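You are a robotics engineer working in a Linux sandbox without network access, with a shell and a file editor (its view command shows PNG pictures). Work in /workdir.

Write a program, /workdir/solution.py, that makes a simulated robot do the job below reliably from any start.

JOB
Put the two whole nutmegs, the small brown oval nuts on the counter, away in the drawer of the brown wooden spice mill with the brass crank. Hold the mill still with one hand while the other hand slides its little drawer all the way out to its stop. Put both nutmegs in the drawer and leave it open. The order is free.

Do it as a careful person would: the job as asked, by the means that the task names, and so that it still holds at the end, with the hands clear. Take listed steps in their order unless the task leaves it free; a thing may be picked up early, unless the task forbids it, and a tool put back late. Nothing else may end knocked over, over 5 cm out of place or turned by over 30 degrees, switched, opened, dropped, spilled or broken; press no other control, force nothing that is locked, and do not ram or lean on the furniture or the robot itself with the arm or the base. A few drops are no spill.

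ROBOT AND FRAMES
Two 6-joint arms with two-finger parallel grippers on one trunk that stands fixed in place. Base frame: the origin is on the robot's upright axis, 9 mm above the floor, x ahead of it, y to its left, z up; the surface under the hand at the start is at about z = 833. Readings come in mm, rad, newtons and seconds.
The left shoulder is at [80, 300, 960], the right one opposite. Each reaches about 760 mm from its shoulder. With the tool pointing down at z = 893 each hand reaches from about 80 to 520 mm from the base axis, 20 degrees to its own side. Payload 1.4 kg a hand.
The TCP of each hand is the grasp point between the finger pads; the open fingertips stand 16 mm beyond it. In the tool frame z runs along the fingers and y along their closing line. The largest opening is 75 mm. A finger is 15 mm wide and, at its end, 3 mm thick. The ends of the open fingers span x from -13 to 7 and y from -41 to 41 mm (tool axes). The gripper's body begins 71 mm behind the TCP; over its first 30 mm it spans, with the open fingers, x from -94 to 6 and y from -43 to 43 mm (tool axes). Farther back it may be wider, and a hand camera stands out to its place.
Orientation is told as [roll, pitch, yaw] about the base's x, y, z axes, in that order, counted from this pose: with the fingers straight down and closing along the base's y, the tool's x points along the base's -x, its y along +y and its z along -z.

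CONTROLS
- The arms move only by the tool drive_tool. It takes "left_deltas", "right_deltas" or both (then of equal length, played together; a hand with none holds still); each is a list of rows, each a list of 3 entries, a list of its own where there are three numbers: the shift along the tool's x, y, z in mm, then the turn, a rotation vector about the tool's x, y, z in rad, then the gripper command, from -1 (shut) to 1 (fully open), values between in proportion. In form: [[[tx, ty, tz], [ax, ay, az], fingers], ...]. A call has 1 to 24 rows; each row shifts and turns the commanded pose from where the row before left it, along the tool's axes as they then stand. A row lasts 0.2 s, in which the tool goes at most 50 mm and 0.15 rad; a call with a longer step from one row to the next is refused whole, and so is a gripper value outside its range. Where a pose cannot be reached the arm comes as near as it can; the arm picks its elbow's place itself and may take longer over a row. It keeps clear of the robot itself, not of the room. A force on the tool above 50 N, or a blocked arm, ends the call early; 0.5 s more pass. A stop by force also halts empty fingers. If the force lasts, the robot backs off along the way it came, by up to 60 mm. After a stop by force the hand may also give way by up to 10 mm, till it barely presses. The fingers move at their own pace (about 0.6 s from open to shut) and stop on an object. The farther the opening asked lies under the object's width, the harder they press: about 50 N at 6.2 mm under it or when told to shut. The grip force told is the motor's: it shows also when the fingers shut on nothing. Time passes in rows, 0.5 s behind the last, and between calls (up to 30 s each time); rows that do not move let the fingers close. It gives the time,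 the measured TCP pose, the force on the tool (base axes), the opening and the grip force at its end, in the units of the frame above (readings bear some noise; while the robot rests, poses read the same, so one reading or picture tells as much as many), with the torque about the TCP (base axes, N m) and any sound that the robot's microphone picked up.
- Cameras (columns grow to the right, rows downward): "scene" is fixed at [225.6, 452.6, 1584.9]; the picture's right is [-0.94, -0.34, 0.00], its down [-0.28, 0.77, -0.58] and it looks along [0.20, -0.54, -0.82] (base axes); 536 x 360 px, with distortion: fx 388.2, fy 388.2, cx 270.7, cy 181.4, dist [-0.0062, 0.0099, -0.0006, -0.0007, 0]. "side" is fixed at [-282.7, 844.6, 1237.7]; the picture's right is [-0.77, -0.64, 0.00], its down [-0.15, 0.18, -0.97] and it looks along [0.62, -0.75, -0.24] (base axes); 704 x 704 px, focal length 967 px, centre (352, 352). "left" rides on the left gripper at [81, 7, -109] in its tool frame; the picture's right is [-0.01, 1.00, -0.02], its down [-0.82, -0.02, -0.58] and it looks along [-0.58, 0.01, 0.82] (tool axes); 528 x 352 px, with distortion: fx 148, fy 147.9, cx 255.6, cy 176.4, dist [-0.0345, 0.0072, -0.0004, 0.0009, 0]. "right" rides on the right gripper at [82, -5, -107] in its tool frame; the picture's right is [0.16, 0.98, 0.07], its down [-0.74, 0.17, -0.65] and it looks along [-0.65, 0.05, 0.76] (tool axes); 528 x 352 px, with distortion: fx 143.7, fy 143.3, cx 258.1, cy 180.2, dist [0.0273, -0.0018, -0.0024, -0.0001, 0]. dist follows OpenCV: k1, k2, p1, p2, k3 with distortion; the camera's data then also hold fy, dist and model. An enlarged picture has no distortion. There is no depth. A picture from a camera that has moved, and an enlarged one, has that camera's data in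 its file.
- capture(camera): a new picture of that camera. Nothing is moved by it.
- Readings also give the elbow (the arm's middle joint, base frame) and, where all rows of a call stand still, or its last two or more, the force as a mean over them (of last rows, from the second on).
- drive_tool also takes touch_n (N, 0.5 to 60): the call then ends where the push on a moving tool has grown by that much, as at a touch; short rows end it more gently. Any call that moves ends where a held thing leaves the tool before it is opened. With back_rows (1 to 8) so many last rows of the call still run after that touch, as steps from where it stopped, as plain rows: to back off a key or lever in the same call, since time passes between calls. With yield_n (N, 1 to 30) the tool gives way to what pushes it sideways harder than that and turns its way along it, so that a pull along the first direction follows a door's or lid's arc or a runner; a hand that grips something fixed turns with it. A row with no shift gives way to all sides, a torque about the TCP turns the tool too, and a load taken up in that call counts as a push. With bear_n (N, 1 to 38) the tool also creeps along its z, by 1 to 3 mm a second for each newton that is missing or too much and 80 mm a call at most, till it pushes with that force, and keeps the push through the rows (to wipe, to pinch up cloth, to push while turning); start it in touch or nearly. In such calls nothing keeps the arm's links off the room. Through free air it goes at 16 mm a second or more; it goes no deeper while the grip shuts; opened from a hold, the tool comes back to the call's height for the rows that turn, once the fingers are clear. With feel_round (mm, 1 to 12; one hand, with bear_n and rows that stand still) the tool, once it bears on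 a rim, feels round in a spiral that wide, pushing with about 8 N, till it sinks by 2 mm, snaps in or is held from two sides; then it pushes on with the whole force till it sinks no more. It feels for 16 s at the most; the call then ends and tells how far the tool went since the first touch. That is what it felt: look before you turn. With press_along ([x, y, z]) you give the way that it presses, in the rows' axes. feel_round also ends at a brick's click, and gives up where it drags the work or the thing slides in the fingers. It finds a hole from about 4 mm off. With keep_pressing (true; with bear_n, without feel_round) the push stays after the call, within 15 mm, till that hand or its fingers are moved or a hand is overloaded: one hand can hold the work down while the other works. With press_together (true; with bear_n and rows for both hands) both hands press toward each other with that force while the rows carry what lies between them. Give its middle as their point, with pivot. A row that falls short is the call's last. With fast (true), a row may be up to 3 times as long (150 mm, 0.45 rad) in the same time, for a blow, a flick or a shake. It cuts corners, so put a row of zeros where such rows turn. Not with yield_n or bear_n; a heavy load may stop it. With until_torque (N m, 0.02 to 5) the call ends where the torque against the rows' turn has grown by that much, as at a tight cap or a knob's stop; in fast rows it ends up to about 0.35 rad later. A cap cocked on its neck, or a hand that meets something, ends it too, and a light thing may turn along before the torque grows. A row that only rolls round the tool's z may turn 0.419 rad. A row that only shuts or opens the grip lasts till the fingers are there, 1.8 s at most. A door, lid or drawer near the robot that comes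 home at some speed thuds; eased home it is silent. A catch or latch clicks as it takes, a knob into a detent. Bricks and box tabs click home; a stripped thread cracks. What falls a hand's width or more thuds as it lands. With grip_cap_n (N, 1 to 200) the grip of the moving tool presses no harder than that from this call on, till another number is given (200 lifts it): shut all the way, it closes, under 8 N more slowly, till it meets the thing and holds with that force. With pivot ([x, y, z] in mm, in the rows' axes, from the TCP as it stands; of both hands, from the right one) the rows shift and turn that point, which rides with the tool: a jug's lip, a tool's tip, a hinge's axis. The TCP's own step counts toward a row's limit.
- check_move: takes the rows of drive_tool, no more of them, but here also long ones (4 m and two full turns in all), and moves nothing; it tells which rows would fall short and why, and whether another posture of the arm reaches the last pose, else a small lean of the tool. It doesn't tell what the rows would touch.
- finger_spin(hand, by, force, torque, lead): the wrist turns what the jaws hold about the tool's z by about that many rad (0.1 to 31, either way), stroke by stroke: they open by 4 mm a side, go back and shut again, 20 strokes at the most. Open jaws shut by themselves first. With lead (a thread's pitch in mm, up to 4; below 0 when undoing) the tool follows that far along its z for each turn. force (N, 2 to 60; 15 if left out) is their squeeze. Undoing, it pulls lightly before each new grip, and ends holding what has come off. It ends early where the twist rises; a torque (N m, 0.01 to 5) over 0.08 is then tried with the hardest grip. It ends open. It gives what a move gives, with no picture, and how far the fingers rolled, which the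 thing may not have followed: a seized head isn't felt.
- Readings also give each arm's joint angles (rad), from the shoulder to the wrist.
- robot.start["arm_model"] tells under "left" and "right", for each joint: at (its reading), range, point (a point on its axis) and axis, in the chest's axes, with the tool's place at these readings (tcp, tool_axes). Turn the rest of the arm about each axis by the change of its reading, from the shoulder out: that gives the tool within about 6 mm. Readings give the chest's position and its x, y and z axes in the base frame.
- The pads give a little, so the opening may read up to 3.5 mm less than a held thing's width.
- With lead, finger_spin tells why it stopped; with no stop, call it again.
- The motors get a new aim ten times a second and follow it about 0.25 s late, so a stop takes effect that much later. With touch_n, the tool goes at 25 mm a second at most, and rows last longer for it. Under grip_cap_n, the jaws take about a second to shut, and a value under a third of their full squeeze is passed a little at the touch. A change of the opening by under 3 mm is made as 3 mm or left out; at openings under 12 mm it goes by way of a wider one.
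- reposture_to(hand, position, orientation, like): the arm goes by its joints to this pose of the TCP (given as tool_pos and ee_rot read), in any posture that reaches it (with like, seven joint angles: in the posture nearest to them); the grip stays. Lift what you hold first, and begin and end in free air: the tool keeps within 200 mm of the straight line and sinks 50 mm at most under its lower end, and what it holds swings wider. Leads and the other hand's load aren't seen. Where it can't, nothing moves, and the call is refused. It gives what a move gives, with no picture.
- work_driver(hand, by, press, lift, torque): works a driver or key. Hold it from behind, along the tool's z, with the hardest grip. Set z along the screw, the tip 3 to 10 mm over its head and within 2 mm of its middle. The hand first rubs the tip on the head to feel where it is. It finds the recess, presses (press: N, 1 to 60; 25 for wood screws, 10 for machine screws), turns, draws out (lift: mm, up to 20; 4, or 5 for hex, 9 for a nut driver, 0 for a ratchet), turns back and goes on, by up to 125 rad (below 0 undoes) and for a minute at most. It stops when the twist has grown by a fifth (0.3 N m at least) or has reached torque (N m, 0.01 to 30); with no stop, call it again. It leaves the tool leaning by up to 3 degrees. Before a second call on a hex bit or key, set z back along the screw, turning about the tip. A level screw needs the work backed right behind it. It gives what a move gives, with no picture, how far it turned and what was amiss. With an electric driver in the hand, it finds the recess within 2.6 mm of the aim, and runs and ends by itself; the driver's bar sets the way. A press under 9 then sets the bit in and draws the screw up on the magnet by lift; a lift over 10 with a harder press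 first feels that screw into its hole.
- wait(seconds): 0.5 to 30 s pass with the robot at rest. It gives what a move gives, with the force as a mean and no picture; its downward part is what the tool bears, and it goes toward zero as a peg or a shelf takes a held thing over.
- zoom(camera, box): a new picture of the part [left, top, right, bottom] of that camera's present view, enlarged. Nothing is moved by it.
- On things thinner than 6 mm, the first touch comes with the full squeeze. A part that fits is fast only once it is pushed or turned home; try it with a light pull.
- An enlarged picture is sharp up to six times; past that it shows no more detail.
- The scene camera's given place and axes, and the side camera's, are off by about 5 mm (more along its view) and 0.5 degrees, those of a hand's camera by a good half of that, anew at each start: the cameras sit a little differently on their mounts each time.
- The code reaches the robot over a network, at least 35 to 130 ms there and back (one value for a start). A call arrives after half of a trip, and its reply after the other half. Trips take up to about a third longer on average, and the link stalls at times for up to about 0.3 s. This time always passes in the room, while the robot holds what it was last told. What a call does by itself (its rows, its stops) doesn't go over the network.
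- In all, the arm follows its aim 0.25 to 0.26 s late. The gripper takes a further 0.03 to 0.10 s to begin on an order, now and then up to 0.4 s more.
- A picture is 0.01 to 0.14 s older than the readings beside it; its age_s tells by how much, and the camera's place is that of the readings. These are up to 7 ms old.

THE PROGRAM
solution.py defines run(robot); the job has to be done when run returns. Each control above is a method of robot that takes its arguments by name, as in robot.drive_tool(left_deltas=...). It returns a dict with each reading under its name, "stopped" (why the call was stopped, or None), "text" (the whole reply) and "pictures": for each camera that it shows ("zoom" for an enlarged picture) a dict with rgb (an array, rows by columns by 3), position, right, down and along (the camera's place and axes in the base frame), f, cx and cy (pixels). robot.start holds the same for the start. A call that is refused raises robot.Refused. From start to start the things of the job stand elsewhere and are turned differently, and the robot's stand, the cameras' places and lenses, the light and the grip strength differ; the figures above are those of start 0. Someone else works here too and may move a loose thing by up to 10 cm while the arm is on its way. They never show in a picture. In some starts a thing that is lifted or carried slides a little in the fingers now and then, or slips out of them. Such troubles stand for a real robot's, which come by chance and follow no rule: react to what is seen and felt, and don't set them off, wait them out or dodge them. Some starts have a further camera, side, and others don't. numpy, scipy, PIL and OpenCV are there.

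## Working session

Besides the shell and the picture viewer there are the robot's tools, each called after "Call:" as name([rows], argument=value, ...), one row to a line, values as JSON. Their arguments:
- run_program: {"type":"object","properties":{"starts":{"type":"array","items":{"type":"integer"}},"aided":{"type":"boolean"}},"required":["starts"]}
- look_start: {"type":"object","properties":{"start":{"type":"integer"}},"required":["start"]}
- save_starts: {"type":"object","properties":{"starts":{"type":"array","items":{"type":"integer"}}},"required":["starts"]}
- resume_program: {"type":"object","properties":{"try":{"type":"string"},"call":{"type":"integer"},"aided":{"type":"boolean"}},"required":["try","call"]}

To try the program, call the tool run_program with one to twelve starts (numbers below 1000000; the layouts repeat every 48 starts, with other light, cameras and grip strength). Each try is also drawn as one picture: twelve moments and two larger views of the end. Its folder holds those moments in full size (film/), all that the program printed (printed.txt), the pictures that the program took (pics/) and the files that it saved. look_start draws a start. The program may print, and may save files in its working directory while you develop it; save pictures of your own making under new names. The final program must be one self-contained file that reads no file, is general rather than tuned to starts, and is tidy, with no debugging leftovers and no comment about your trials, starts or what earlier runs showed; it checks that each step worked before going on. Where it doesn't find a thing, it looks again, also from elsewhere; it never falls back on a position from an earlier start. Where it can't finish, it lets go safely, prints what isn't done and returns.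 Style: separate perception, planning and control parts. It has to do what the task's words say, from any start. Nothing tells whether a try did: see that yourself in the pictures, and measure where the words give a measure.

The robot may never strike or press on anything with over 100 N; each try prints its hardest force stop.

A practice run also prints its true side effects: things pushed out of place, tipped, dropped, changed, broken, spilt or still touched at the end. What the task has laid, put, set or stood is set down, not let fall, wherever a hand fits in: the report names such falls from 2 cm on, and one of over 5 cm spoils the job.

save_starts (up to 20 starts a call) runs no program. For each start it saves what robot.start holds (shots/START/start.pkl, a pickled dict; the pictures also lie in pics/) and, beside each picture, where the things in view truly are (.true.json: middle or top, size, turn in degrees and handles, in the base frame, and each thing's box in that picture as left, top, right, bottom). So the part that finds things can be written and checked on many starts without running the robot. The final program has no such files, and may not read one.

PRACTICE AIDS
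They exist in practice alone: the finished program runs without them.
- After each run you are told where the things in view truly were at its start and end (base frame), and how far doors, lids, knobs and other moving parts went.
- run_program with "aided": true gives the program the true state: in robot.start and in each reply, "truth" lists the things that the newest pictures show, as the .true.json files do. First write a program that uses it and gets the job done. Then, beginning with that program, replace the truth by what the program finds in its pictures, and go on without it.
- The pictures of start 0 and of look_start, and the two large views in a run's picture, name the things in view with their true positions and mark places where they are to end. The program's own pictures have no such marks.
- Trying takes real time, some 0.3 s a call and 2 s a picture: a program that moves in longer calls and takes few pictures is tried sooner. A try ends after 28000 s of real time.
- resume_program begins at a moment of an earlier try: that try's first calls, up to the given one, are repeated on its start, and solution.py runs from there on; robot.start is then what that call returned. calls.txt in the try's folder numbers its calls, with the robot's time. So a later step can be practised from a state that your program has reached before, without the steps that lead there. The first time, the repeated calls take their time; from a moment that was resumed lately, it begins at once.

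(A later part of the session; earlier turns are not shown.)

```bash
cd /workdir && ls && ls parts dev && wc -l parts/*.py
```

```text
dev
old
parts
pics
runs
shots
solution.py
start0
dev:
a.py
calib.py
calib_finger.py
common.py
feas.py
lib.py
out.txt
replay.py
show.sh
sol.py
t_guess.py
t_kin.py
t_nut.py
t_plan.py
t_room.py

parts:
e1.py
e2.py
e3.py
e4.py
e5.py
p0_head.py
p1_kin.py
p2_shapes.py
p3_view.py
p4_world.py
p5_room.py
p6_path.py
p7_plan.py
p8_rig.py
x_ctl0.py
x_dbg.py
   22 parts/e1.py
   52 parts/e2.py
   75 parts/e3.py
   60 parts/e4.py
   26 parts/e5.py
  118 parts/p0_head.py
   77 parts/p1_kin.py
  165 parts/p2_shapes.py
  254 parts/p3_view.py
  213 parts/p4_world.py
  150 parts/p5_room.py
  159 parts/p6_path.py
  283 parts/p7_plan.py
  124 parts/p8_rig.py
   57 parts/x_ctl0.py
   26 parts/x_dbg.py
 1861 total
```

```bash
cd /workdir && cat parts/p0_head.py parts/p1_kin.py parts/p2_shapes.py
```

```text
"""Put two nutmegs into the drawer of a spice mill, with one hand holding the mill."""
import copy
from dataclasses import dataclass, replace

import cv2
import numpy as np
from scipy import ndimage
from scipy.spatial.distance import cdist
from scipy.spatial.transform import Rotation

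HANDS = ("left", "right")
UP = np.array([0.0, 0.0, 1.0])


class Failure(Exception):
    """A step could not be done."""


# ----------------------------------------------------------------------------------------------
# Geometry
# ----------------------------------------------------------------------------------------------

def other(hand):
    return "right" if hand == "left" else "left"


def norm(v):
    return np.linalg.norm(v, axis=-1)


def unit(v):
    v = np.asarray(v, float)
    return v / np.maximum(norm(v), 1e-9)[..., None]


def wrap(angle):
    return (angle + np.pi) % (2 * np.pi) - np.pi


def ramp(value, low, high):
    """0 at low, 1 at high, straight between them."""
    return np.clip((value - low) / (high - low), 0.0, 1.0)


def grid(*axes):
    """All combinations of the values, one flat array for each axis."""
    return [values.ravel() for values in np.meshgrid(*axes, indexing="ij")]


def bearing(v):
    """The angle of vectors from the x axis, seen from above."""
    return np.arctan2(v[..., 1], v[..., 0])


def heading(angle):
    """Level unit vectors at these angles from the x axis."""
    return np.stack([np.cos(angle), np.sin(angle), np.zeros_like(angle, dtype=float)], -1)


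def turn(vector):
    """Rotation matrices of rotation vectors."""
    vector = np.array(vector, float)
    return Rotation.from_rotvec(vector.reshape(-1, 3)).as_matrix().reshape(vector.shape[:-1] + (3, 3))


def turn_vector(matrix):
    return Rotation.from_matrix(matrix).as_rotvec()


def frame(rotation=np.eye(3), position=np.zeros(3)):
    """Homogeneous 4 x 4 poses; both arguments may be stacks."""
    rotation, position = np.asarray(rotation, float), np.asarray(position, float)
    pose = np.zeros(np.broadcast_shapes(rotation.shape[:-2], position.shape[:-1]) + (4, 4))
    pose[..., :3, :3], pose[..., :3, 3], pose[..., 3, 3] = rotation, position, 1.0
    return pose


def nudge(step):
    """The pose of a shift followed by a rotation vector, six numbers in all."""
    return frame(turn(step[3:6]), step[:3])


def inverse(pose):
    back = np.swapaxes(pose[..., :3, :3], -1, -2)
    return frame(back, -np.einsum("...ij,...j->...i", back, pose[..., :3, 3]))


def apply(pose, points):
    """Points given in a pose's own axes, told in the outer frame."""
    points = np.asarray(points, float)
    if points.ndim == 1:
        return pose[..., :3, :3] @ points + pose[..., :3, 3]
    return points @ np.swapaxes(pose[..., :3, :3], -1, -2) + pose[..., None, :3, 3]


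def shifted(pose, shift):
    return frame(pose[..., :3, :3], pose[..., :3, 3] + shift)


def tool_frame(position, along, closing):
    """Tool poses with the fingers along one direction that close, as nearly as can be, along another."""
    z = unit(along)
    x = unit(np.cross(closing, z))
    x, z = np.broadcast_arrays(x, z)
    return frame(np.stack([x, np.cross(z, x), z], -1), position)


def between(a, b, shares):
    """Poses on the straight way from a to b."""
    shares = np.asarray(shares, float)[..., None]
    twist = turn_vector(a[:3, :3].T @ b[:3, :3])
    return frame(a[:3, :3] @ turn(shares * twist), a[:3, 3] + shares * (b[:3, 3] - a[:3, 3]))


def gap(a, b):
    """Distance (mm) and angle (rad) between two poses."""
    return norm(a[:3, 3] - b[:3, 3]), norm(turn_vector(a[:3, :3].T @ b[:3, :3]))


class Arm:
    """Closed-form kinematics of one arm, with its lengths and ranges taken from the robot's model.

    Angles: swing about the upright, shoulder, elbow, wrist pitch, wrist yaw and roll. All are zero
    with the arm stretched straight up.
    """

    JOINTS = [0, 1, 3, 4, 5, 6]

    def __init__(self, model, chest):
        point = np.array(model["point"])[self.JOINTS] + chest
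        axis = unit(np.array(model["axis"])[self.JOINTS])
        tool = frame(np.array(model["tool_axes"]).T, np.array(model["tcp"]) + chest)
        side = axis[1]
        ahead = np.cross(side, UP)
        centre = point[5] + axis[5] * ((point[4] - point[5]) @ axis[5])
        links = np.array([point[2] - point[1], point[3] - point[2], centre - point[3]])
        self.base = np.array([point[0][0], point[0][1], point[1][2]])
        self.offset = (point[1] - point[0]) @ ahead
        self.lengths = norm(links)
        self.centre = apply(inverse(tool), centre)
        pitches = np.arctan2(links @ ahead, links[:, 2])
        across = np.cross(side, unit(links[2]))
        self.sign = np.sign([axis[0][2], 1, 1, 1, axis[4] @ across, axis[5] @ tool[:3, 2]])
        now = np.array([np.arctan2(ahead[1], ahead[0]), pitches[0], wrap(pitches[1] - pitches[0]),
                        wrap(pitches[2] - pitches[1]), -np.arcsin(tool[:3, 2] @ side),
                        np.arctan2(-tool[:3, 1] @ across, tool[:3, 0] @ across)])
        self.zero = now - self.sign * np.array(model["at"])[self.JOINTS]
        ends = self.zero + self.sign * np.array(model["range"])[self.JOINTS].T
        self.low, self.high = ends.min(0), ends.max(0)
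        self.low[2] = max(self.low[2], 0.0)

    def chain(self, q):
        """Shoulder, elbow and wrist points, the wrist link's pose and the tool's pose."""
        q = np.asarray(q, float)
        ahead = heading(q[..., 0])
        pitch = np.cumsum(q[..., 1:4], -1)
        points = [self.base + self.offset * ahead]
        for k in range(3):
            link = np.sin(pitch[..., k, None]) * ahead + np.cos(pitch[..., k, None]) * UP
            points.append(points[-1] + self.lengths[k] * link)
        side = heading(q[..., 0] + np.pi / 2)
        across = np.cross(side, link)
        yaw, roll = q[..., 4, None], q[..., 5, None]
        z = np.cos(yaw) * link - np.sin(yaw) * side
        beside = np.cos(yaw) * side + np.sin(yaw) * link
        x = np.cos(roll) * across + np.sin(roll) * beside
        y = np.cos(roll) * beside - np.sin(roll) * across
        axes = np.stack([x, y, z], -1)
        wrist = frame(np.stack([across, side, link], -1), points[3])
        return np.stack(points[:3], -2), wrist, frame(axes, points[3] - axes @ self.centre)

    def pose(self, q):
        return self.chain(q)[2]

    def solve(self, pose):
        """Joint angles of tool poses; the elbow is stretched for those out of reach."""
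        centre = apply(pose, self.centre) - self.base
        swing = np.arctan2(centre[..., 1], centre[..., 0])
        ahead, side = heading(swing), heading(swing + np.pi / 2)
        x, y, z = (pose[..., :3, k] for k in range(3))
        yaw = -np.arcsin(np.clip(np.sum(z * side, -1), -1, 1))
        pitch = np.arctan2(np.sum(z * ahead, -1), z[..., 2])
        upper, fore, last = self.lengths
        out = norm(centre[..., :2]) - self.offset - last * np.sin(pitch)
        rise = centre[..., 2] - last * np.cos(pitch)
        bend = (out ** 2 + rise ** 2 - upper ** 2 - fore ** 2) / (2 * upper * fore)
        elbow = np.arccos(np.clip(bend, -1, 1))
        shoulder = np.arctan2(out, rise) - np.arctan2(fore * np.sin(elbow), upper + fore * np.cos(elbow))
        across = np.cos(pitch)[..., None] * ahead - np.sin(pitch)[..., None] * UP
        roll = np.arctan2(-np.sum(y * across, -1), np.sum(x * across, -1))
        return np.stack([swing, shoulder, elbow, wrap(pitch - shoulder - elbow), yaw, roll], -1)

    def slack(self, q):
        """How far (rad) joint angles stay from their limits and from a stretched elbow."""
        return np.minimum(np.minimum(q - self.low, self.high - q).min(-1), 0.4 * (q[..., 2] - 0.25))

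# ----------------------------------------------------------------------------------------------
# Shapes of the mill and of the robot
# ----------------------------------------------------------------------------------------------

@dataclass
class Block:
    """A box with rounded edges."""
    low: tuple
    high: tuple
    edge: float = 1.0

    def corners(self):
        ends = np.array([np.add(self.low, self.edge), np.subtract(self.high, self.edge)])
        return np.array([[x, y, z] for x in ends[:, 0] for y in ends[:, 1] for z in ends[:, 2]])

    def distance(self, points):
        beyond = np.maximum(np.subtract(self.low, points), np.subtract(points, self.high)) + self.edge
        return norm(np.maximum(beyond, 0)) + np.minimum(beyond.max(-1), 0) - self.edge


@dataclass
class Cone:
    """A cut cone with rounded edges that runs from its foot along one of the axes."""
    foot: tuple
    axis: int
    length: float
    radii: tuple
    edge: float = 1.0

    def corners(self):
        ring = np.roll(heading(np.arange(32) * np.pi / 16), self.axis + 1, -1)
        ends = (self.edge, self.length - self.edge)
        return np.concatenate([self.foot + np.eye(3)[self.axis] * end + (radius - self.edge) * ring
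                               for end, radius in zip(ends, self.radii)])

    def distance(self, points):
        local = np.roll(np.subtract(points, self.foot), -self.axis - 1, -1)
        slope = (self.radii[1] - self.radii[0]) / self.length
        radius = self.radii[0] + slope * np.clip(local[..., 2], 0, self.length)
        beyond = np.stack([(norm(local[..., :2]) - radius) / np.hypot(1, slope),
                           np.maximum(-local[..., 2], local[..., 2] - self.length)], -1)
        return norm(np.maximum(beyond, 0)) + np.minimum(beyond.max(-1), 0)


# The mill at its nominal size, in its own axes: x out along the drawer, z up from its foot.
MILL = {
    "plinth": Block((-60, -60, 0), (60, 60, 9), 3.1),
    "case": Block((-50.7, -50.7, 6), (50.7, 50.7, 82)),
    "lid": Block((-55.4, -55.4, 79), (55.4, 55.4, 88), 3.5),
    "hopper": Cone((0, 0, 88), 2, 37.8, (22.3, 42.3), 0.7),
    "post": Block((-45.4, -2.7, 120), (-40.4, 2.7, 141.3)),
    "bar": Block((-45.4, -2.7, 136.7), (0, 2.7, 141.3)),
    "hub": Cone((0, 0, 144), 2, 12.3, (11, 11), 1.5),
    "crank": Block((-6, 0, 149.4), (6, 65, 155.6), 1.5),
    "handle": Cone((0, 65, 155.6), 2, 34.4, (10.9, 12.8), 2.0),
    "front": Block((49, -41, 10), (55.4, 41, 50.2), 1.5),
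    "tray": Block((-32, -37, 11), (50, 37, 46)),
    "stem": Cone((54, 0, 30.3), 0, 15, (4.7, 4.7), 0.5),
    "knob": Cone((68, 0, 30.3), 0, 9.7, (10, 10), 3.0),
}
HOLLOWS = {"hopper": Cone((0, 0, 100), 2, 76, (27, 67)), "tray": Block((-30, -34, 15), (46, 34, 120))}
TRAVEL = 64.3
HOPPER_SLOPE = np.radians(28)
KNOB = np.array([73.0, 0.0, 30.3])
DRAWER_FLOOR = 16.0
NUTMEG = 9.3
NOMINAL_COUNTER = 843.0
COUNTER_HEIGHTS = (840.0, 885.0, 930.0, 975.0)
DRAWER = ("front", "stem", "knob", "tray")
CRANK = ("crank", "handle")
WOOD = ("plinth", "case", "lid", "handle", "front", "tray")


@dataclass(frozen=True)
class Mill:
    """The mill's pose, its size against the nominal one, how far (nominal mm) its drawer is out, and its crank's angle."""
    pose: np.ndarray
    scale: float
    slide: float = 0.0
    crank: float = 0.0

    def world(self, points):
        return apply(self.pose, self.scale * np.asarray(points, float))

    def local(self, points):
        return (points - self.pose[:3, 3]) @ self.pose[:3, :3] / self.scale

    def seat(self, name):
        """The pose of a part in the mill's own axes."""
        if name in CRANK:
            return frame(turn(self.crank * UP))
        return frame(position=[self.slide if name in DRAWER else 0.0, 0.0, 0.0])

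    def distance(self, points, skip=()):
        """Distance (mm) of points from the mill; hopper and drawer are hollow."""
        local = self.local(points)
        nearest = Block((-70, -65, 0), (78 + self.slide, 78, 190), 0.0).distance(local)
        close = nearest < 70
        found = np.full(close.sum(), np.inf)
        for name, part in MILL.items():
            if name not in skip:
                within = apply(inverse(self.seat(name)), local[close])
                solid = part.distance(within)
                if name in HOLLOWS:
                    solid = np.maximum(solid, -HOLLOWS[name].distance(within))
                found = np.minimum(found, solid)
        nearest[close] = found
        return nearest * self.scale

    def bulk(self):
        """Centres, in the axes of its pose, and radii of balls that stand for the mill."""
        spheres = self.scale * np.array(balls([-42, 0, 42], [-42, 0, 42], [18, 66], 24.0) + balls(0, 0, 118, 46.0)
                                        + balls(0, 65, 172, 20.0) + balls(40 + self.slide, [-24, 24], 30, 22.0)
                                        + balls(68 + self.slide, 0, 30, 12.0))
        return spheres[:, :3], spheres[:, 3]


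def balls(xs, ys, zs, radius):
    return [(x, y, z, radius) for x in np.atleast_1d(xs) for y in np.atleast_1d(ys) for z in np.atleast_1d(zs)]


# Balls (x, y, z, radius) that fill a finger (y from its pad), the rest of the hand, and the wrist link.
FINGER = np.array(balls([-4, 4], 2, 14, 2.0) + balls([-11, -4, 4], 2.5, 6, 2.5) + balls([-19, -8, 3], 3, -3, 3.0)
                  + balls([-28, -13, 2], 4.5, -13, 4.5) + balls([-38, -19, 0], 7.5, -24, 6.0)
                  + balls([-55, -37, -19, -2], 10.5, -37, 8.0) + balls([-84, -64, -44, -24, -4], 13.5, -54, 11.0))
PALM = np.array(balls([-83, -57, -31, -5], [-32, -11, 11, 32], -75, 13.0) + balls(-82, 0, -96, 16.0)
                + balls(-44, 0, [-105, -135, -165], 31.0) + balls([0, 20, 40, 60], 0, -122, 9.0))
WRIST = np.array(balls([-45, -62], 0, 0, 35.0) + balls(-42, 0, -35, 32.0) + balls(0, [-20, 20], [-74, -48], 34.0))
FULL_OPENING = 75.0
DRAWN_IN = np.array([0.0, -0.45, 1.72, 1.62, 0.0, 0.0])
# The outline of a finger's pad, and where a nutmeg sits between the pads.
PAD = [(-94.0, 0, -60), (-20, 0, 0), (-6, 0, 16), (6, 0, 16), (6, 0, -60)]
IN_HAND = np.array([-1.0, 0.0, 7.5])
# The inner and the outer edge of a finger as its camera sees them.
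FINGER_LINES = ([(-2, -0.5, 15), (-14, 0.1, 7), (-32, 1.6, -10), (-50, 3.6, -25)],
                [(6, 3.0, 13), (6, 5.0, 2), (6, 6.7, -9), (6, 13.4, -26), (6, 20.8, -43)])


class Body:
    """The shape of one arm with its hand and camera, as balls."""

    def __init__(self, arm, camera):
        self.arm = arm
        self.camera = camera
        self.palm = np.vstack([PALM, [*apply(camera, [0, 0, -12]), 18.0]])

    def hand(self, width):
        """Centres, in the tool's axes, and radii of the hand's balls; the fingers come first."""
        finger = FINGER + [0, width / 2, 0, 0]
        both = np.vstack([finger, finger * [1, -1, 1, 1], self.palm])
        return both[:, :3], both[:, 3]

    def balls(self, q, width):
        """Centres, in the base frame, and radii of all balls at these joint angles."""
        joints, wrist, tool = self.arm.chain(q)
        shoulder, elbow, end = (joints[..., k, None, :] for k in range(3))
        side = heading(np.asarray(q)[..., 0, None] + np.pi / 2)
        knuckle = elbow + 58 * np.cross(unit(end - elbow), side) + 14 * unit(end - elbow)
        shares = np.linspace(0, 1, 7)[:-1, None]
        centres, radii = self.hand(width)
        return (np.concatenate([apply(tool, centres), apply(wrist, WRIST[:, :3]), knuckle + shares * (end - knuckle),
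                                elbow + shares * (shoulder - elbow)], -2),
                np.concatenate([radii, WRIST[:, 3], [52, 44, 38, 36, 36, 36], [52, 42, 40, 40, 40, 40]]))
```

```bash
cd /workdir && cat parts/p3_view.py parts/p4_world.py
```

```text
# ----------------------------------------------------------------------------------------------
# Perception
# ----------------------------------------------------------------------------------------------

def sample(image, pixels):
    """Image values at fractional pixel places."""
    places = np.asarray(pixels, np.float32).reshape(-1, 2)
    rows = np.zeros((-(-max(len(places), 1) // 512) * 512, 2), np.float32)
    rows[:len(places)] = np.clip(places, -9, 9999)
    values = cv2.remap(image, rows.reshape(-1, 512, 2), None, cv2.INTER_LINEAR, borderMode=cv2.BORDER_REPLICATE)
    return values.reshape((-1,) + image.shape[2:])[:len(places)].reshape(pixels.shape[:-1] + image.shape[2:])


class View:
    """A picture with its camera's geometry and its colours told against the counter's white."""

    def __init__(self, camera, picture):
        self.camera = camera
        axes = np.array([picture["right"], picture["down"], picture["along"]]).T
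        self.told = self.pose = frame(Rotation.from_matrix(axes).as_matrix(), picture["position"])
        self.focal = np.array([picture["f"], picture.get("fy", picture["f"])])
        self.middle = np.array([picture["cx"], picture["cy"]]) - 0.5
        self.dist = np.array(picture.get("dist", np.zeros(5)), float)
        self.rgb = cv2.GaussianBlur(np.asarray(picture["rgb"], np.float32), (0, 0), 0.7)
        self.size = np.array(self.rgb.shape[1::-1])
        self.clear = np.ones(self.rgb.shape[:2], np.float32)
        self.balance(self.rgb[::3, ::3].reshape(-1, 3))

    def balance(self, dots):
        """Take the lighter ones of these colours for white."""
        dim, bright = np.percentile(dots.min(1), [68, 93])
        white = np.median(dots[(dots.min(1) >= dim) & (dots.min(1) <= bright)], 0)
        self.tone = ((self.rgb + 3) / (white + 3)).astype(np.float32)
        red, green, blue = np.moveaxis(np.log(self.tone), -1, 0)
        self.brown = ramp(red - blue, 0.2, 0.42) * ramp(red - green, 0.04, 0.16) * ramp(red - green, 0.95, 0.7)
        self.wood = self.brown * ramp(red - green, 0.14, 0.27) * ramp(green, -0.5, -0.85)
        self.black = ramp(red, -0.8, -1.3) * ramp(red - blue, 0.35, 0.15)

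    def pixels(self, local):
        """Pixels of points given in the camera's axes."""
        flat = local[..., :2] / np.maximum(local[..., 2:], 1e-3)
        x, y = np.moveaxis(np.clip(flat, -2.5, 2.5), -1, 0)
        k1, k2, p1, p2, k3 = self.dist
        r2 = np.minimum(x * x + y * y, 1.2 * np.sum((self.size / 2 / self.focal) ** 2))
        bent = flat * (1 + r2 * (k1 + r2 * (k2 + r2 * k3)))[..., None]
        bent += np.stack([2 * p1 * x * y + p2 * (r2 + 2 * x * x), p1 * (r2 + 2 * y * y) + 2 * p2 * x * y], -1)
        return self.middle + self.focal * bent

    def project(self, points, pose=None):
        pose = self.pose if pose is None else pose
        return self.pixels((np.asarray(points, float) - pose[:3, 3]) @ pose[:3, :3])

    def rays(self, pixels):
        """Unit directions, in the camera's axes, in which these pixels look."""
        local = np.concatenate([(pixels - self.middle) / self.focal, np.ones(pixels.shape[:-1] + (1,))], -1)
        for _ in range(12):
            local[..., :2] += 0.8 * (pixels - self.pixels(local)) / self.focal
        return unit(local)

    def meet(self, pixels, height):
        """Where the rays of these pixels meet a level plane."""
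        rays = self.rays(pixels) @ self.pose[:3, :3].T
        return self.pose[:3, 3] + rays * (height - self.pose[2, 3]) / np.minimum(rays[..., 2:], -1e-3)

    def shows(self, pixels, border=1):
        """Which pixels lie in the picture and are not hidden."""
        inside = np.all((pixels >= border) & (pixels <= self.size - 1 - border), -1)
        return inside & (sample(self.clear, pixels) > 0.9)

    def hide(self, centres, radii):
        """Mark what these balls cover as hidden."""
        circle = heading(np.arange(14) * np.pi / 7)
        for centre, radius in zip(apply(inverse(self.pose), centres), radii):
            if norm(centre) > 1.05 * radius and centre[2] > 0:
                axes = tool_frame(centre, centre, [0.6, 0.8, 0])
                rim = apply(axes, circle * radius / np.sqrt(1 - (radius / norm(centre)) ** 2))
                rim[:, 2] = np.maximum(rim[:, 2], 0.1 * norm(rim))
                cv2.fillPoly(self.clear, [np.round(self.pixels(rim)).astype(np.int32)], 0.0)

    def silhouette(self, mill, spare):
        """The pixels that the mill covers, with some mm to spare."""
        mask = np.zeros(self.clear.shape, np.uint8)
        for name, part in MILL.items():
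            spread = (part.edge + spare) * np.vstack([np.eye(3), -np.eye(3)])
            corners = (apply(mill.seat(name), part.corners())[:, None] + spread).reshape(-1, 3)
            local = apply(inverse(self.pose), mill.world(corners))
            local = local[local[:, 2] > 0.1 * norm(local)]
            if len(local) > 2:
                cv2.fillPoly(mask, [cv2.convexHull(np.round(self.pixels(local)).astype(np.int32))], 1)
        return mask > 0


@dataclass
class Outline:
    """Visible outline points of the mill's parts, in the axes of the mill that they were made for."""
    mill: Mill
    points: np.ndarray
    normals: np.ndarray
    names: np.ndarray
    outer: np.ndarray

    def keep(self, which):
        return Outline(self.mill, self.points[which], self.normals[which], self.names[which], self.outer[which])

    def on(self, mill, aside=0.0):
        """The points in the base frame, on a mill that has changed a little."""
        slid = np.outer(np.isin(self.names, DRAWER), [mill.slide - self.mill.slide, 0, 0])
        swung = np.isin(self.names, CRANK)[:, None] * (mill.crank - self.mill.crank) * np.cross(UP, self.points)
        return mill.world(self.points + slid + swung + aside)


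def mill_outline(mill, eye, spacing=4.0):
    """The mill's outline against the room, and that of brass against wood, as seen from a place."""
    eye = mill.local(eye)
    points, normals, names, fans = [], [], [], {}
    for name, part in MILL.items():
        corners = apply(mill.seat(name), part.corners())
        centre = corners.mean(0)
        rays = (corners - eye) @ tool_frame(eye, centre - eye, [0.31, 0.17, -0.93])[:3, :3]
        flat = rays[:, :2] / np.maximum(rays[:, 2:], 1.0)
        ring = corners[cv2.convexHull(flat.astype(np.float32), returnPoints=False)[:, 0]]
        sides = np.roll(ring, -1, 0) - ring
        outward = unit(np.cross(sides, ring - eye))
        outward *= np.sign(np.sum(outward * (ring - centre), -1))[:, None]
        ends = np.cumsum(norm(sides))
        along = np.arange(spacing / 2, ends[-1], spacing)
        k = np.searchsorted(ends, along)
        points.append(ring[k] + sides[k] - unit(sides[k]) * (ends[k] - along)[:, None] + part.edge * outward[k])
        normals.append(outward[k])
        names += [name] * len(k)
        fans[name] = outward, centre, norm(corners - centre).max() + part.edge
    points, normals, names = np.concatenate(points), np.concatenate(normals), np.array(names)
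    rays = points + 1.5 * normals - eye
    seen, outer, on_wood = np.ones(len(points), bool), np.ones(len(points), bool), np.zeros(len(points), bool)
    for name, (outward, centre, radius) in fans.items():
        part, to_part = MILL[name], inverse(mill.seat(name))
        k = np.flatnonzero(((rays @ outward.T).max(1) < part.edge + 0.5) & (names != name))
        way = unit(rays[k])
        ranges = (way @ (centre - eye))[:, None] + np.linspace(-radius, radius, 25)
        depth = part.distance(apply(to_part, eye + ranges[..., None] * way[:, None]))
        nearest = ranges[np.arange(len(k)), np.maximum(depth, 0).argmin(1)]
        seen[k] &= (nearest > norm(rays[k])) & (part.distance(apply(to_part, points[k])) > 1.0)
        outer[k] = False
        on_wood[k] |= name in WOOD
    return Outline(mill, points, normals, names, outer).keep(seen & (outer | (on_wood != np.isin(names, WOOD))))


def find_edges(view, pixels, across, span, shade):
    """Across each outline pixel, the likeliest edge with the shade on its inner side, and its merit."""
    steps = np.arange(-np.ceil(span.max(initial=2)) - 4, np.ceil(span.max(initial=2)) + 5)
    line = pixels[:, None] + steps[:, None] * across[:, None]
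    band = line + np.array([-1.2, 0, 1.2])[:, None, None, None] * (across[:, ::-1] * [1, -1])[:, None]
    slope = norm(np.gradient(sample(view.tone, band).mean(0), axis=1))
    shaded = ndimage.uniform_filter1d(sample(shade, band).mean(0), 3, axis=1)
    merit = np.tanh(slope / 0.09) * np.roll(shaded, 2, 1) * (1 - 0.7 * np.roll(shaded, -3, 1))
    merit *= (slope >= np.roll(slope, 1, 1)) & (slope >= np.roll(slope, -1, 1)) & (np.abs(steps) <= span[:, None])
    merit *= view.shows(line)
    rows = np.arange(len(pixels))
    best = np.clip((merit * np.exp(-(steps / span[:, None]) ** 2)).argmax(1), 1, len(steps) - 2)
    before, peak, after = (slope[rows, best + k] for k in (-1, 0, 1))
    offset = steps[best] + np.clip((after - before) / np.maximum(4 * peak - 2 * before - 2 * after, 1e-6), -0.5, 0.5)
    return pixels + offset[:, None] * across, merit[rows, best]


class MillEdges:
    """The edges in a picture that belong to the mill's outline where it is believed to be."""

    def __init__(self, view, world, reach):
        self.view = view
        mill, pose = world.mill(), world.camera(view)
        outline = mill_outline(mill, pose[:3, 3])
        self.outline = outline = outline.keep(view.shows(view.project(outline.on(mill), pose), 3))
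        tangents = unit(np.cross(outline.normals, outline.points - mill.local(pose[:3, 3])))
        pixels, out, on = (view.project(outline.on(mill, aside), pose) for aside in (0.0, outline.normals, tangents))
        across = unit((on - pixels)[:, ::-1] * [1, -1])
        gain = np.sum((out - pixels) * across, -1)
        self.across, self.noise = across * np.sign(gain)[:, None], np.hypot(gain, 0.7)
        self.edges, self.merit = find_edges(view, pixels, self.across, np.clip(reach * np.abs(gain), 2, 45), view.brown)

    def misses(self, world):
        pixels = self.view.project(self.outline.on(world.mill()), world.camera(self.view))
        return np.sum((pixels - self.edges) * self.across, -1) / self.noise + world["picture"][3]


class FingerEdges:
    """The edges in a hand camera's picture that belong to its own fingers."""

    def __init__(self, view, world, reach):
        self.view = view
        width = world.width[view.camera]
        lines = [(np.array(line) + [0, width / 2, 0]) * [1, side, 1] for line in FINGER_LINES for side in (1, -1)]
        shares = np.linspace(0.1, 0.9, 5)[:, None, None]
        parts = [((line[:-1] + shares * np.diff(line, axis=0)).reshape(-1, 3), np.tile(np.diff(line, axis=0), (5, 1)),
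                  np.tile([0, outward, 0], (5 * len(line) - 5, 1))) for line, outward in zip(lines, (-1, 1, 1, -1))]
        self.points, tangents, normals = (np.concatenate(part) for part in zip(*parts))
        pixels, out, on = (self.project(world, aside) for aside in (0.0, normals, unit(tangents)))
        across = unit((on - pixels)[:, ::-1] * [1, -1])
        gain = np.sum((out - pixels) * across, -1)
        self.across, self.noise = across * np.sign(gain)[:, None], 0.6 * np.hypot(gain, 0.7)
        self.edges, self.merit = find_edges(view, pixels, self.across, np.clip(reach * np.abs(gain), 2, 45), view.black)

    def project(self, world, aside=0.0):
        return self.view.project(self.points + aside, world.mount(self.view.camera))

    def misses(self, world):
        return np.sum((self.project(world) - self.edges) * self.across, -1) / self.noise + world["picture"][3]


def contrast(view, inner, outer, shade):
    """How much more of the shade lies at the inner pixels of outlines than at their outer ones."""
    usable = view.shows(inner) & view.shows(outer)
    total = np.sum(usable * (sample(shade, inner) - sample(shade, outer)), -1)
    return total / (usable.sum(-1) + 0.3 * usable.shape[-1] + 1)


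def wooden_spots(view, count):
    """Places within reach, at the counter's middling height, where a picture shows a block of dark wood on a light ground."""
    x, y, z = grid(np.arange(-100.0, 900, 14), np.arange(-1100.0, 1101, 14), [np.mean(COUNTER_HEIGHTS)])
    feet = np.stack([x, y, z], -1)
    feet = feet[view.shows(view.project(feet + 50 * UP)) & (np.hypot(x - 60, np.abs(y) - 300) < 900)]
    beside = unit(np.cross(feet - view.pose[:3, 3], UP))[:, None]
    inner, outer = (view.project(feet[:, None] + side[:, None] * beside + height[:, None] * UP)
                    for side, height in (grid([-44, -15, 15, 44], [0, 27, 54]), grid([-110, 110], [0, 40, 80, 120])))
    score = (np.mean(sample(view.wood, inner) * view.shows(inner), -1) - np.mean(sample(view.wood, outer), -1)
             + 0.4 * np.mean(ramp(sample(view.tone, outer)[..., 2], 0.4, 0.8), -1))
    spots = []
    for _ in range(count if len(feet) else 0):
        spots.append(feet[score.argmax()] + 50 * UP)
        score[norm(np.cross(feet + 50 * UP - spots[-1], unit(spots[-1] - view.pose[:3, 3]))) < 90] = -9
    return spots


def guess_mills(view, heights, count=4):
    """The likeliest poses of the mill in a picture, best first, for a counter at one of these heights."""
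    eye = view.pose[:3, 3]
    found = []
    for spot in wooden_spots(view, count):
        steps = np.arange(-45.0, 46, 5) * view.focal[0] / norm(spot - eye)
        shifts = np.stack(grid(steps, steps), -1)
        tries = []
        for yaw in np.radians(np.arange(0, 360, 15)):
            outline = mill_outline(Mill(frame(turn(yaw * UP), spot - 50 * UP), 1.0), eye, 10.0)
            outline = outline.keep(outline.outer)
            for height in heights:
                foot = eye + (spot - eye) * (height + 50 - eye[2]) / (spot[2] - eye[2]) - 50 * UP
                mill = Mill(frame(turn(yaw * UP), foot), height / NOMINAL_COUNTER)
                sides = [view.project(outline.on(mill, step * outline.normals)) + shifts[:, None] for step in (-4, 6)]
                fit = contrast(view, *sides, view.brown) * np.sqrt(len(outline.points))
                foot = view.meet(view.project(foot) + shifts[fit.argmax()], height)
                tries.append((fit.max(), replace(mill, pose=frame(mill.pose[:3, :3], foot))))
        found.append(max(tries, key=lambda entry: entry[0]))
    return [mill for _, mill in sorted(found, key=lambda entry: -entry[0])]


class Belief:
    """A joint Gaussian estimate of named groups of numbers."""

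    def __init__(self):
        self.mean, self.cov, self.slots = np.zeros(0), np.zeros((0, 0)), {}

    def __getitem__(self, key):
        return self.mean[self.slots[key]]

    def __setitem__(self, key, value):
        self.mean[self.slots[key]] = value

    def doubt(self, key):
        return np.sqrt(np.abs(np.diag(self.cov)[self.slots[key]]))

    def reset(self, key, value, doubt):
        if key not in self.slots:
            self.slots = {**self.slots, key: len(self.mean) + np.arange(len(doubt))}
            self.mean, self.cov = np.pad(self.mean, (0, len(doubt))), np.pad(self.cov, (0, len(doubt)))
        self[key] = value
        self.loosen(key, doubt, 0.0)

    def loosen(self, key, doubt, keep=1.0):
        """Add new doubt, keeping a share of the old."""
        shares = np.ones(len(self.mean))
        shares[self.slots[key]] = keep
        self.cov = self.cov * np.outer(shares, shares)
        self.cov[self.slots[key], self.slots[key]] += np.square(doubt)

    def varied(self, step=0.0):
        twin = copy.copy(self)
        twin.mean = self.mean + step
        return twin

    def adopt(self, twin):
        self.mean, self.cov, self.slots = twin.mean, twin.cov, twin.slots

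    def slopes(self, measure, keys):
        """A measure's values and their derivatives by all numbers; only those under the keys can matter."""
        values = measure(self)
        slopes = np.zeros(values.shape + self.mean.shape)
        for k in np.concatenate([self.slots[key] for key in keys]):
            if self.cov[k, k] > 0:
                slopes[..., k] = (measure(self.varied(1e-5 * np.eye(len(self.mean))[k])) - values) / 1e-5
        return values, slopes

    def informed(self, guess, measure, keys, weight, tolerance):
        """The belief once it is known that a measure, linearised at a guess, is about zero; large misses count less."""
        misses, slopes = guess.slopes(measure, keys)
        result = guess.varied()
        for _ in range(5):
            left = misses + slopes @ (result.mean - guess.mean)
            weighted = slopes.T * weight / (1 + (left / tolerance) ** 2) ** 2
            cov = np.linalg.solve(np.eye(len(self.mean)) + self.cov @ weighted @ slopes, self.cov)
            result.mean = self.mean - cov @ weighted @ (misses + slopes @ (self.mean - guess.mean))
        result.cov = (cov + cov.T) / 2
        return result


PLAY = np.array([1.5, 1.5, 1.5, 0.006, 0.006, 0.006])


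class World(Belief):
    """What is known of the counter, the mill and the nutmeg aimed at, and of the errors of joints and cameras."""

    def __init__(self, bodies):
        super().__init__()
        self.bodies = bodies
        self.angles, self.width, self.carrier = {}, {}, None
        for hand in HANDS:
            self.reset((hand, "joints"), 0.0, np.radians([1.0, 1.2, 1.2, 2.6, 2.6, 2.6]))
            self.reset((hand, "play"), 0.0, PLAY)
            self.reset(hand, 0.0, [2.5, 2.5, 3.5, 0.005, 0.005, 0.005])
        for camera in ("scene", "side"):
            self.reset(camera, 0.0, [5.0, 5.0, 9.0, 0.009, 0.009, 0.009])
        self.reset("picture", 0.0, [0.4, 0.4, 0.8, 0.3])
        self.reset("size", [0.0, 1.0], [35.0, 0.02])
        self.reset("mill", 0.0, np.zeros(6))
        self.reset("works", 0.0, [1.0, 0.06])
        self.reset("nutmeg", 0.0, np.zeros(3))

    def joints(self, hand):
        return self.angles[hand] + self[hand, "joints"]

    def tool(self, hand):
        return self.bodies[hand].arm.pose(self.joints(hand)) @ nudge(self[hand, "play"])

    def mount(self, hand):
        return self.bodies[hand].camera @ nudge(self[hand])

    def camera(self, view):
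        name = view.camera
        pose = self.tool(name) @ self.mount(name) if name in HANDS else view.told @ nudge(self[name])
        return pose @ frame(position=self["picture"][:3])

    def balls(self, hand):
        return self.bodies[hand].balls(self.bodies[hand].arm.solve(self.tool(hand)), self.width[hand])

    def counter(self):
        return self["size"][0]

    def mill(self):
        place = self["mill"]
        pose = frame(turn([place[3], place[4], 0]) @ turn(place[5] * UP), place[:3] + self.counter() * UP)
        return Mill(pose, self["size"].prod() / NOMINAL_COUNTER, *self["works"])

    def nutmeg(self):
        return self["nutmeg"] + self.counter() * UP

    def put_mill(self, pose):
        lean = np.cross(UP, pose[:3, 2])
        self["mill"] = [*(pose[:3, 3] - self.counter() * UP), *lean[:2], bearing(turn(-lean) @ pose[:3, 0])]

    def moved(self, hand, angles, width):
        """Follow an arm to new readings; a carried mill goes along."""
        way = norm(angles - self.angles.get(hand, angles))
        grip = inverse(self.tool(hand)) @ self.mill().pose if hand == self.carrier else None
        self.angles, self.width = {**self.angles, hand: angles}, {**self.width, hand: width}
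        keep = np.exp(-way / 0.7)
        self[hand, "play"] *= keep
        self.loosen((hand, "play"), PLAY * np.sqrt(1 - keep ** 2), keep)
        if grip is not None:
            self.put_mill(self.tool(hand) @ grip)
            self.loosen("mill", np.sqrt(way) * np.array([6, 6, 6, 0.035, 0.035, 0.035]))

    def masked(self, view):
        """A picture that was just taken, with its camera placed as believed and the arms marked as hiding."""
        view.pose = self.camera(view)
        for hand in HANDS:
            centres, radii = self.balls(hand)
            view.hide(centres, radii + (2 if hand == view.camera else 10))
        if self.counter():
            radius, angle = grid(np.arange(110, 330, 20), np.arange(0, 2 * np.pi, 0.1))
            around = view.project(self.mill().pose[:3, 3] + radius[:, None] * heading(angle))
            if view.shows(around).sum() > 100 and not self.carrier:
                view.balance(sample(view.rgb, around[view.shows(around)]))
        return view

    @staticmethod
    def camera_keys(view):
        name = view.camera
        return [name, "picture"] + ([(name, "joints"), (name, "play")] if name in HANDS else [])

    def rough_guess(self, view, keys):
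        """The variation, along the three most doubtful ways, that lays the mill's outline best over the picture."""
        outline = mill_outline(self.mill(), self.camera(view)[:3, 3], 6.0)
        places = view.project(outline.on(self.mill()), self.camera(view))
        outline = outline.keep(outline.outer & np.all(np.abs(places / view.size - 0.5) < 0.55, -1))
        if len(outline.points) < 8:
            return self
        sides = np.array([-3.0, 4.5])[:, None, None] * outline.normals
        pixels, slopes = self.slopes(lambda w: view.project(outline.on(w.mill(), sides), w.camera(view)), keys)
        flat = slopes[0].reshape(-1, len(self.mean))
        spread, ways = np.linalg.eigh(flat @ self.cov @ flat.T)
        amounts = np.stack(grid(*(np.linspace(-3, 3, count) for count in (7, 15, 21))), -1)
        steps = amounts @ (self.cov @ flat.T @ ways[:, -3:] / np.sqrt(spread[-3:])).T
        inner, outer = np.moveaxis(pixels[..., None] + slopes @ steps.T, -1, 1)
        return self.varied(steps[np.argmax(contrast(view, inner, outer, view.brown) - 0.004 * norm(amounts) ** 2)])

    def fitted(self, view, kind, keys, reaches, rough=False):
        """The belief after matching edges of a kind in a picture, the edges, and which of them agree with it."""
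        prior = self.varied()
        prior.reset("picture", 0.0, [0.4, 0.4, 0.8, 0.3])
        guess = prior.rough_guess(view, keys) if rough else prior
        for reach in reaches:
            edges = kind(view, guess, reach)
            guess = prior.informed(guess, edges.misses, keys, edges.merit * 0.4 * min(4 / reach, 1), 0.4 * reach)
        return guess, edges, (np.abs(edges.misses(guess)) < 1.3) & (edges.merit > 0.08)

    def fit_mill(self, view):
        keys = self.camera_keys(view) + ["size", "mill", "works"]
        return self.fitted(view, MillEdges, keys, (10, 7, 5, 3.5, 2.5), rough=True)

    def see_mill(self, view):
        """Take in a picture of the mill. The number of outline points found; 0, and nothing learnt, if too few are."""
        guess, _, found = self.fit_mill(view)
        good = found.sum() >= max(25, 0.45 * len(found))
        if good:
            self.adopt(guess)
        view.pose = self.camera(view)
        return int(found.sum()) if good else 0

    def supposing(self, mill, eye):
        """The belief if the mill stood about here as seen from a place."""
        twin = self.varied()
        if not self.counter():
            twin["size"] = [mill.pose[2, 3], 1.0]
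        twin.reset("mill", [*mill.pose[:2, 3], 0, 0, 0, bearing(mill.pose[:3, 0])], [12, 12, 0, 0, 0, 0.15])
        sight = mill.pose[:3, 3] - eye
        link = np.eye(len(self.mean))
        link[self.slots["mill"][:2], self.slots["size"][0]] = sight[:2] / sight[2]
        twin.cov = link @ twin.cov @ link.T
        return twin

    def quarter_votes(self, view):
        """How well a picture agrees with the mill as believed, and turned by one, two and three quarters."""
        votes = []
        for quarters in range(4):
            twin = self.varied()
            twin["mill"] += [0, 0, 0, 0, 0, quarters * np.pi / 2]
            edges = MillEdges(view, twin, 3.0)
            votes.append(np.sum((np.abs(edges.misses(twin)) < 1.8) * ramp(edges.merit, 0.05, 0.4) - 0.3))
        return np.array(votes)

    def see_fingers(self, view):
        """Learn from the fingers in a hand camera's picture how that camera sits."""
        guess, edges, found = self.fitted(view, FingerEdges, [view.camera, "picture"], (10, 7, 4, 2.5))
        good = np.mean(found & (edges.merit > 0.3)) > 0.7
        if good:
            self.adopt(guess)
        return good
```

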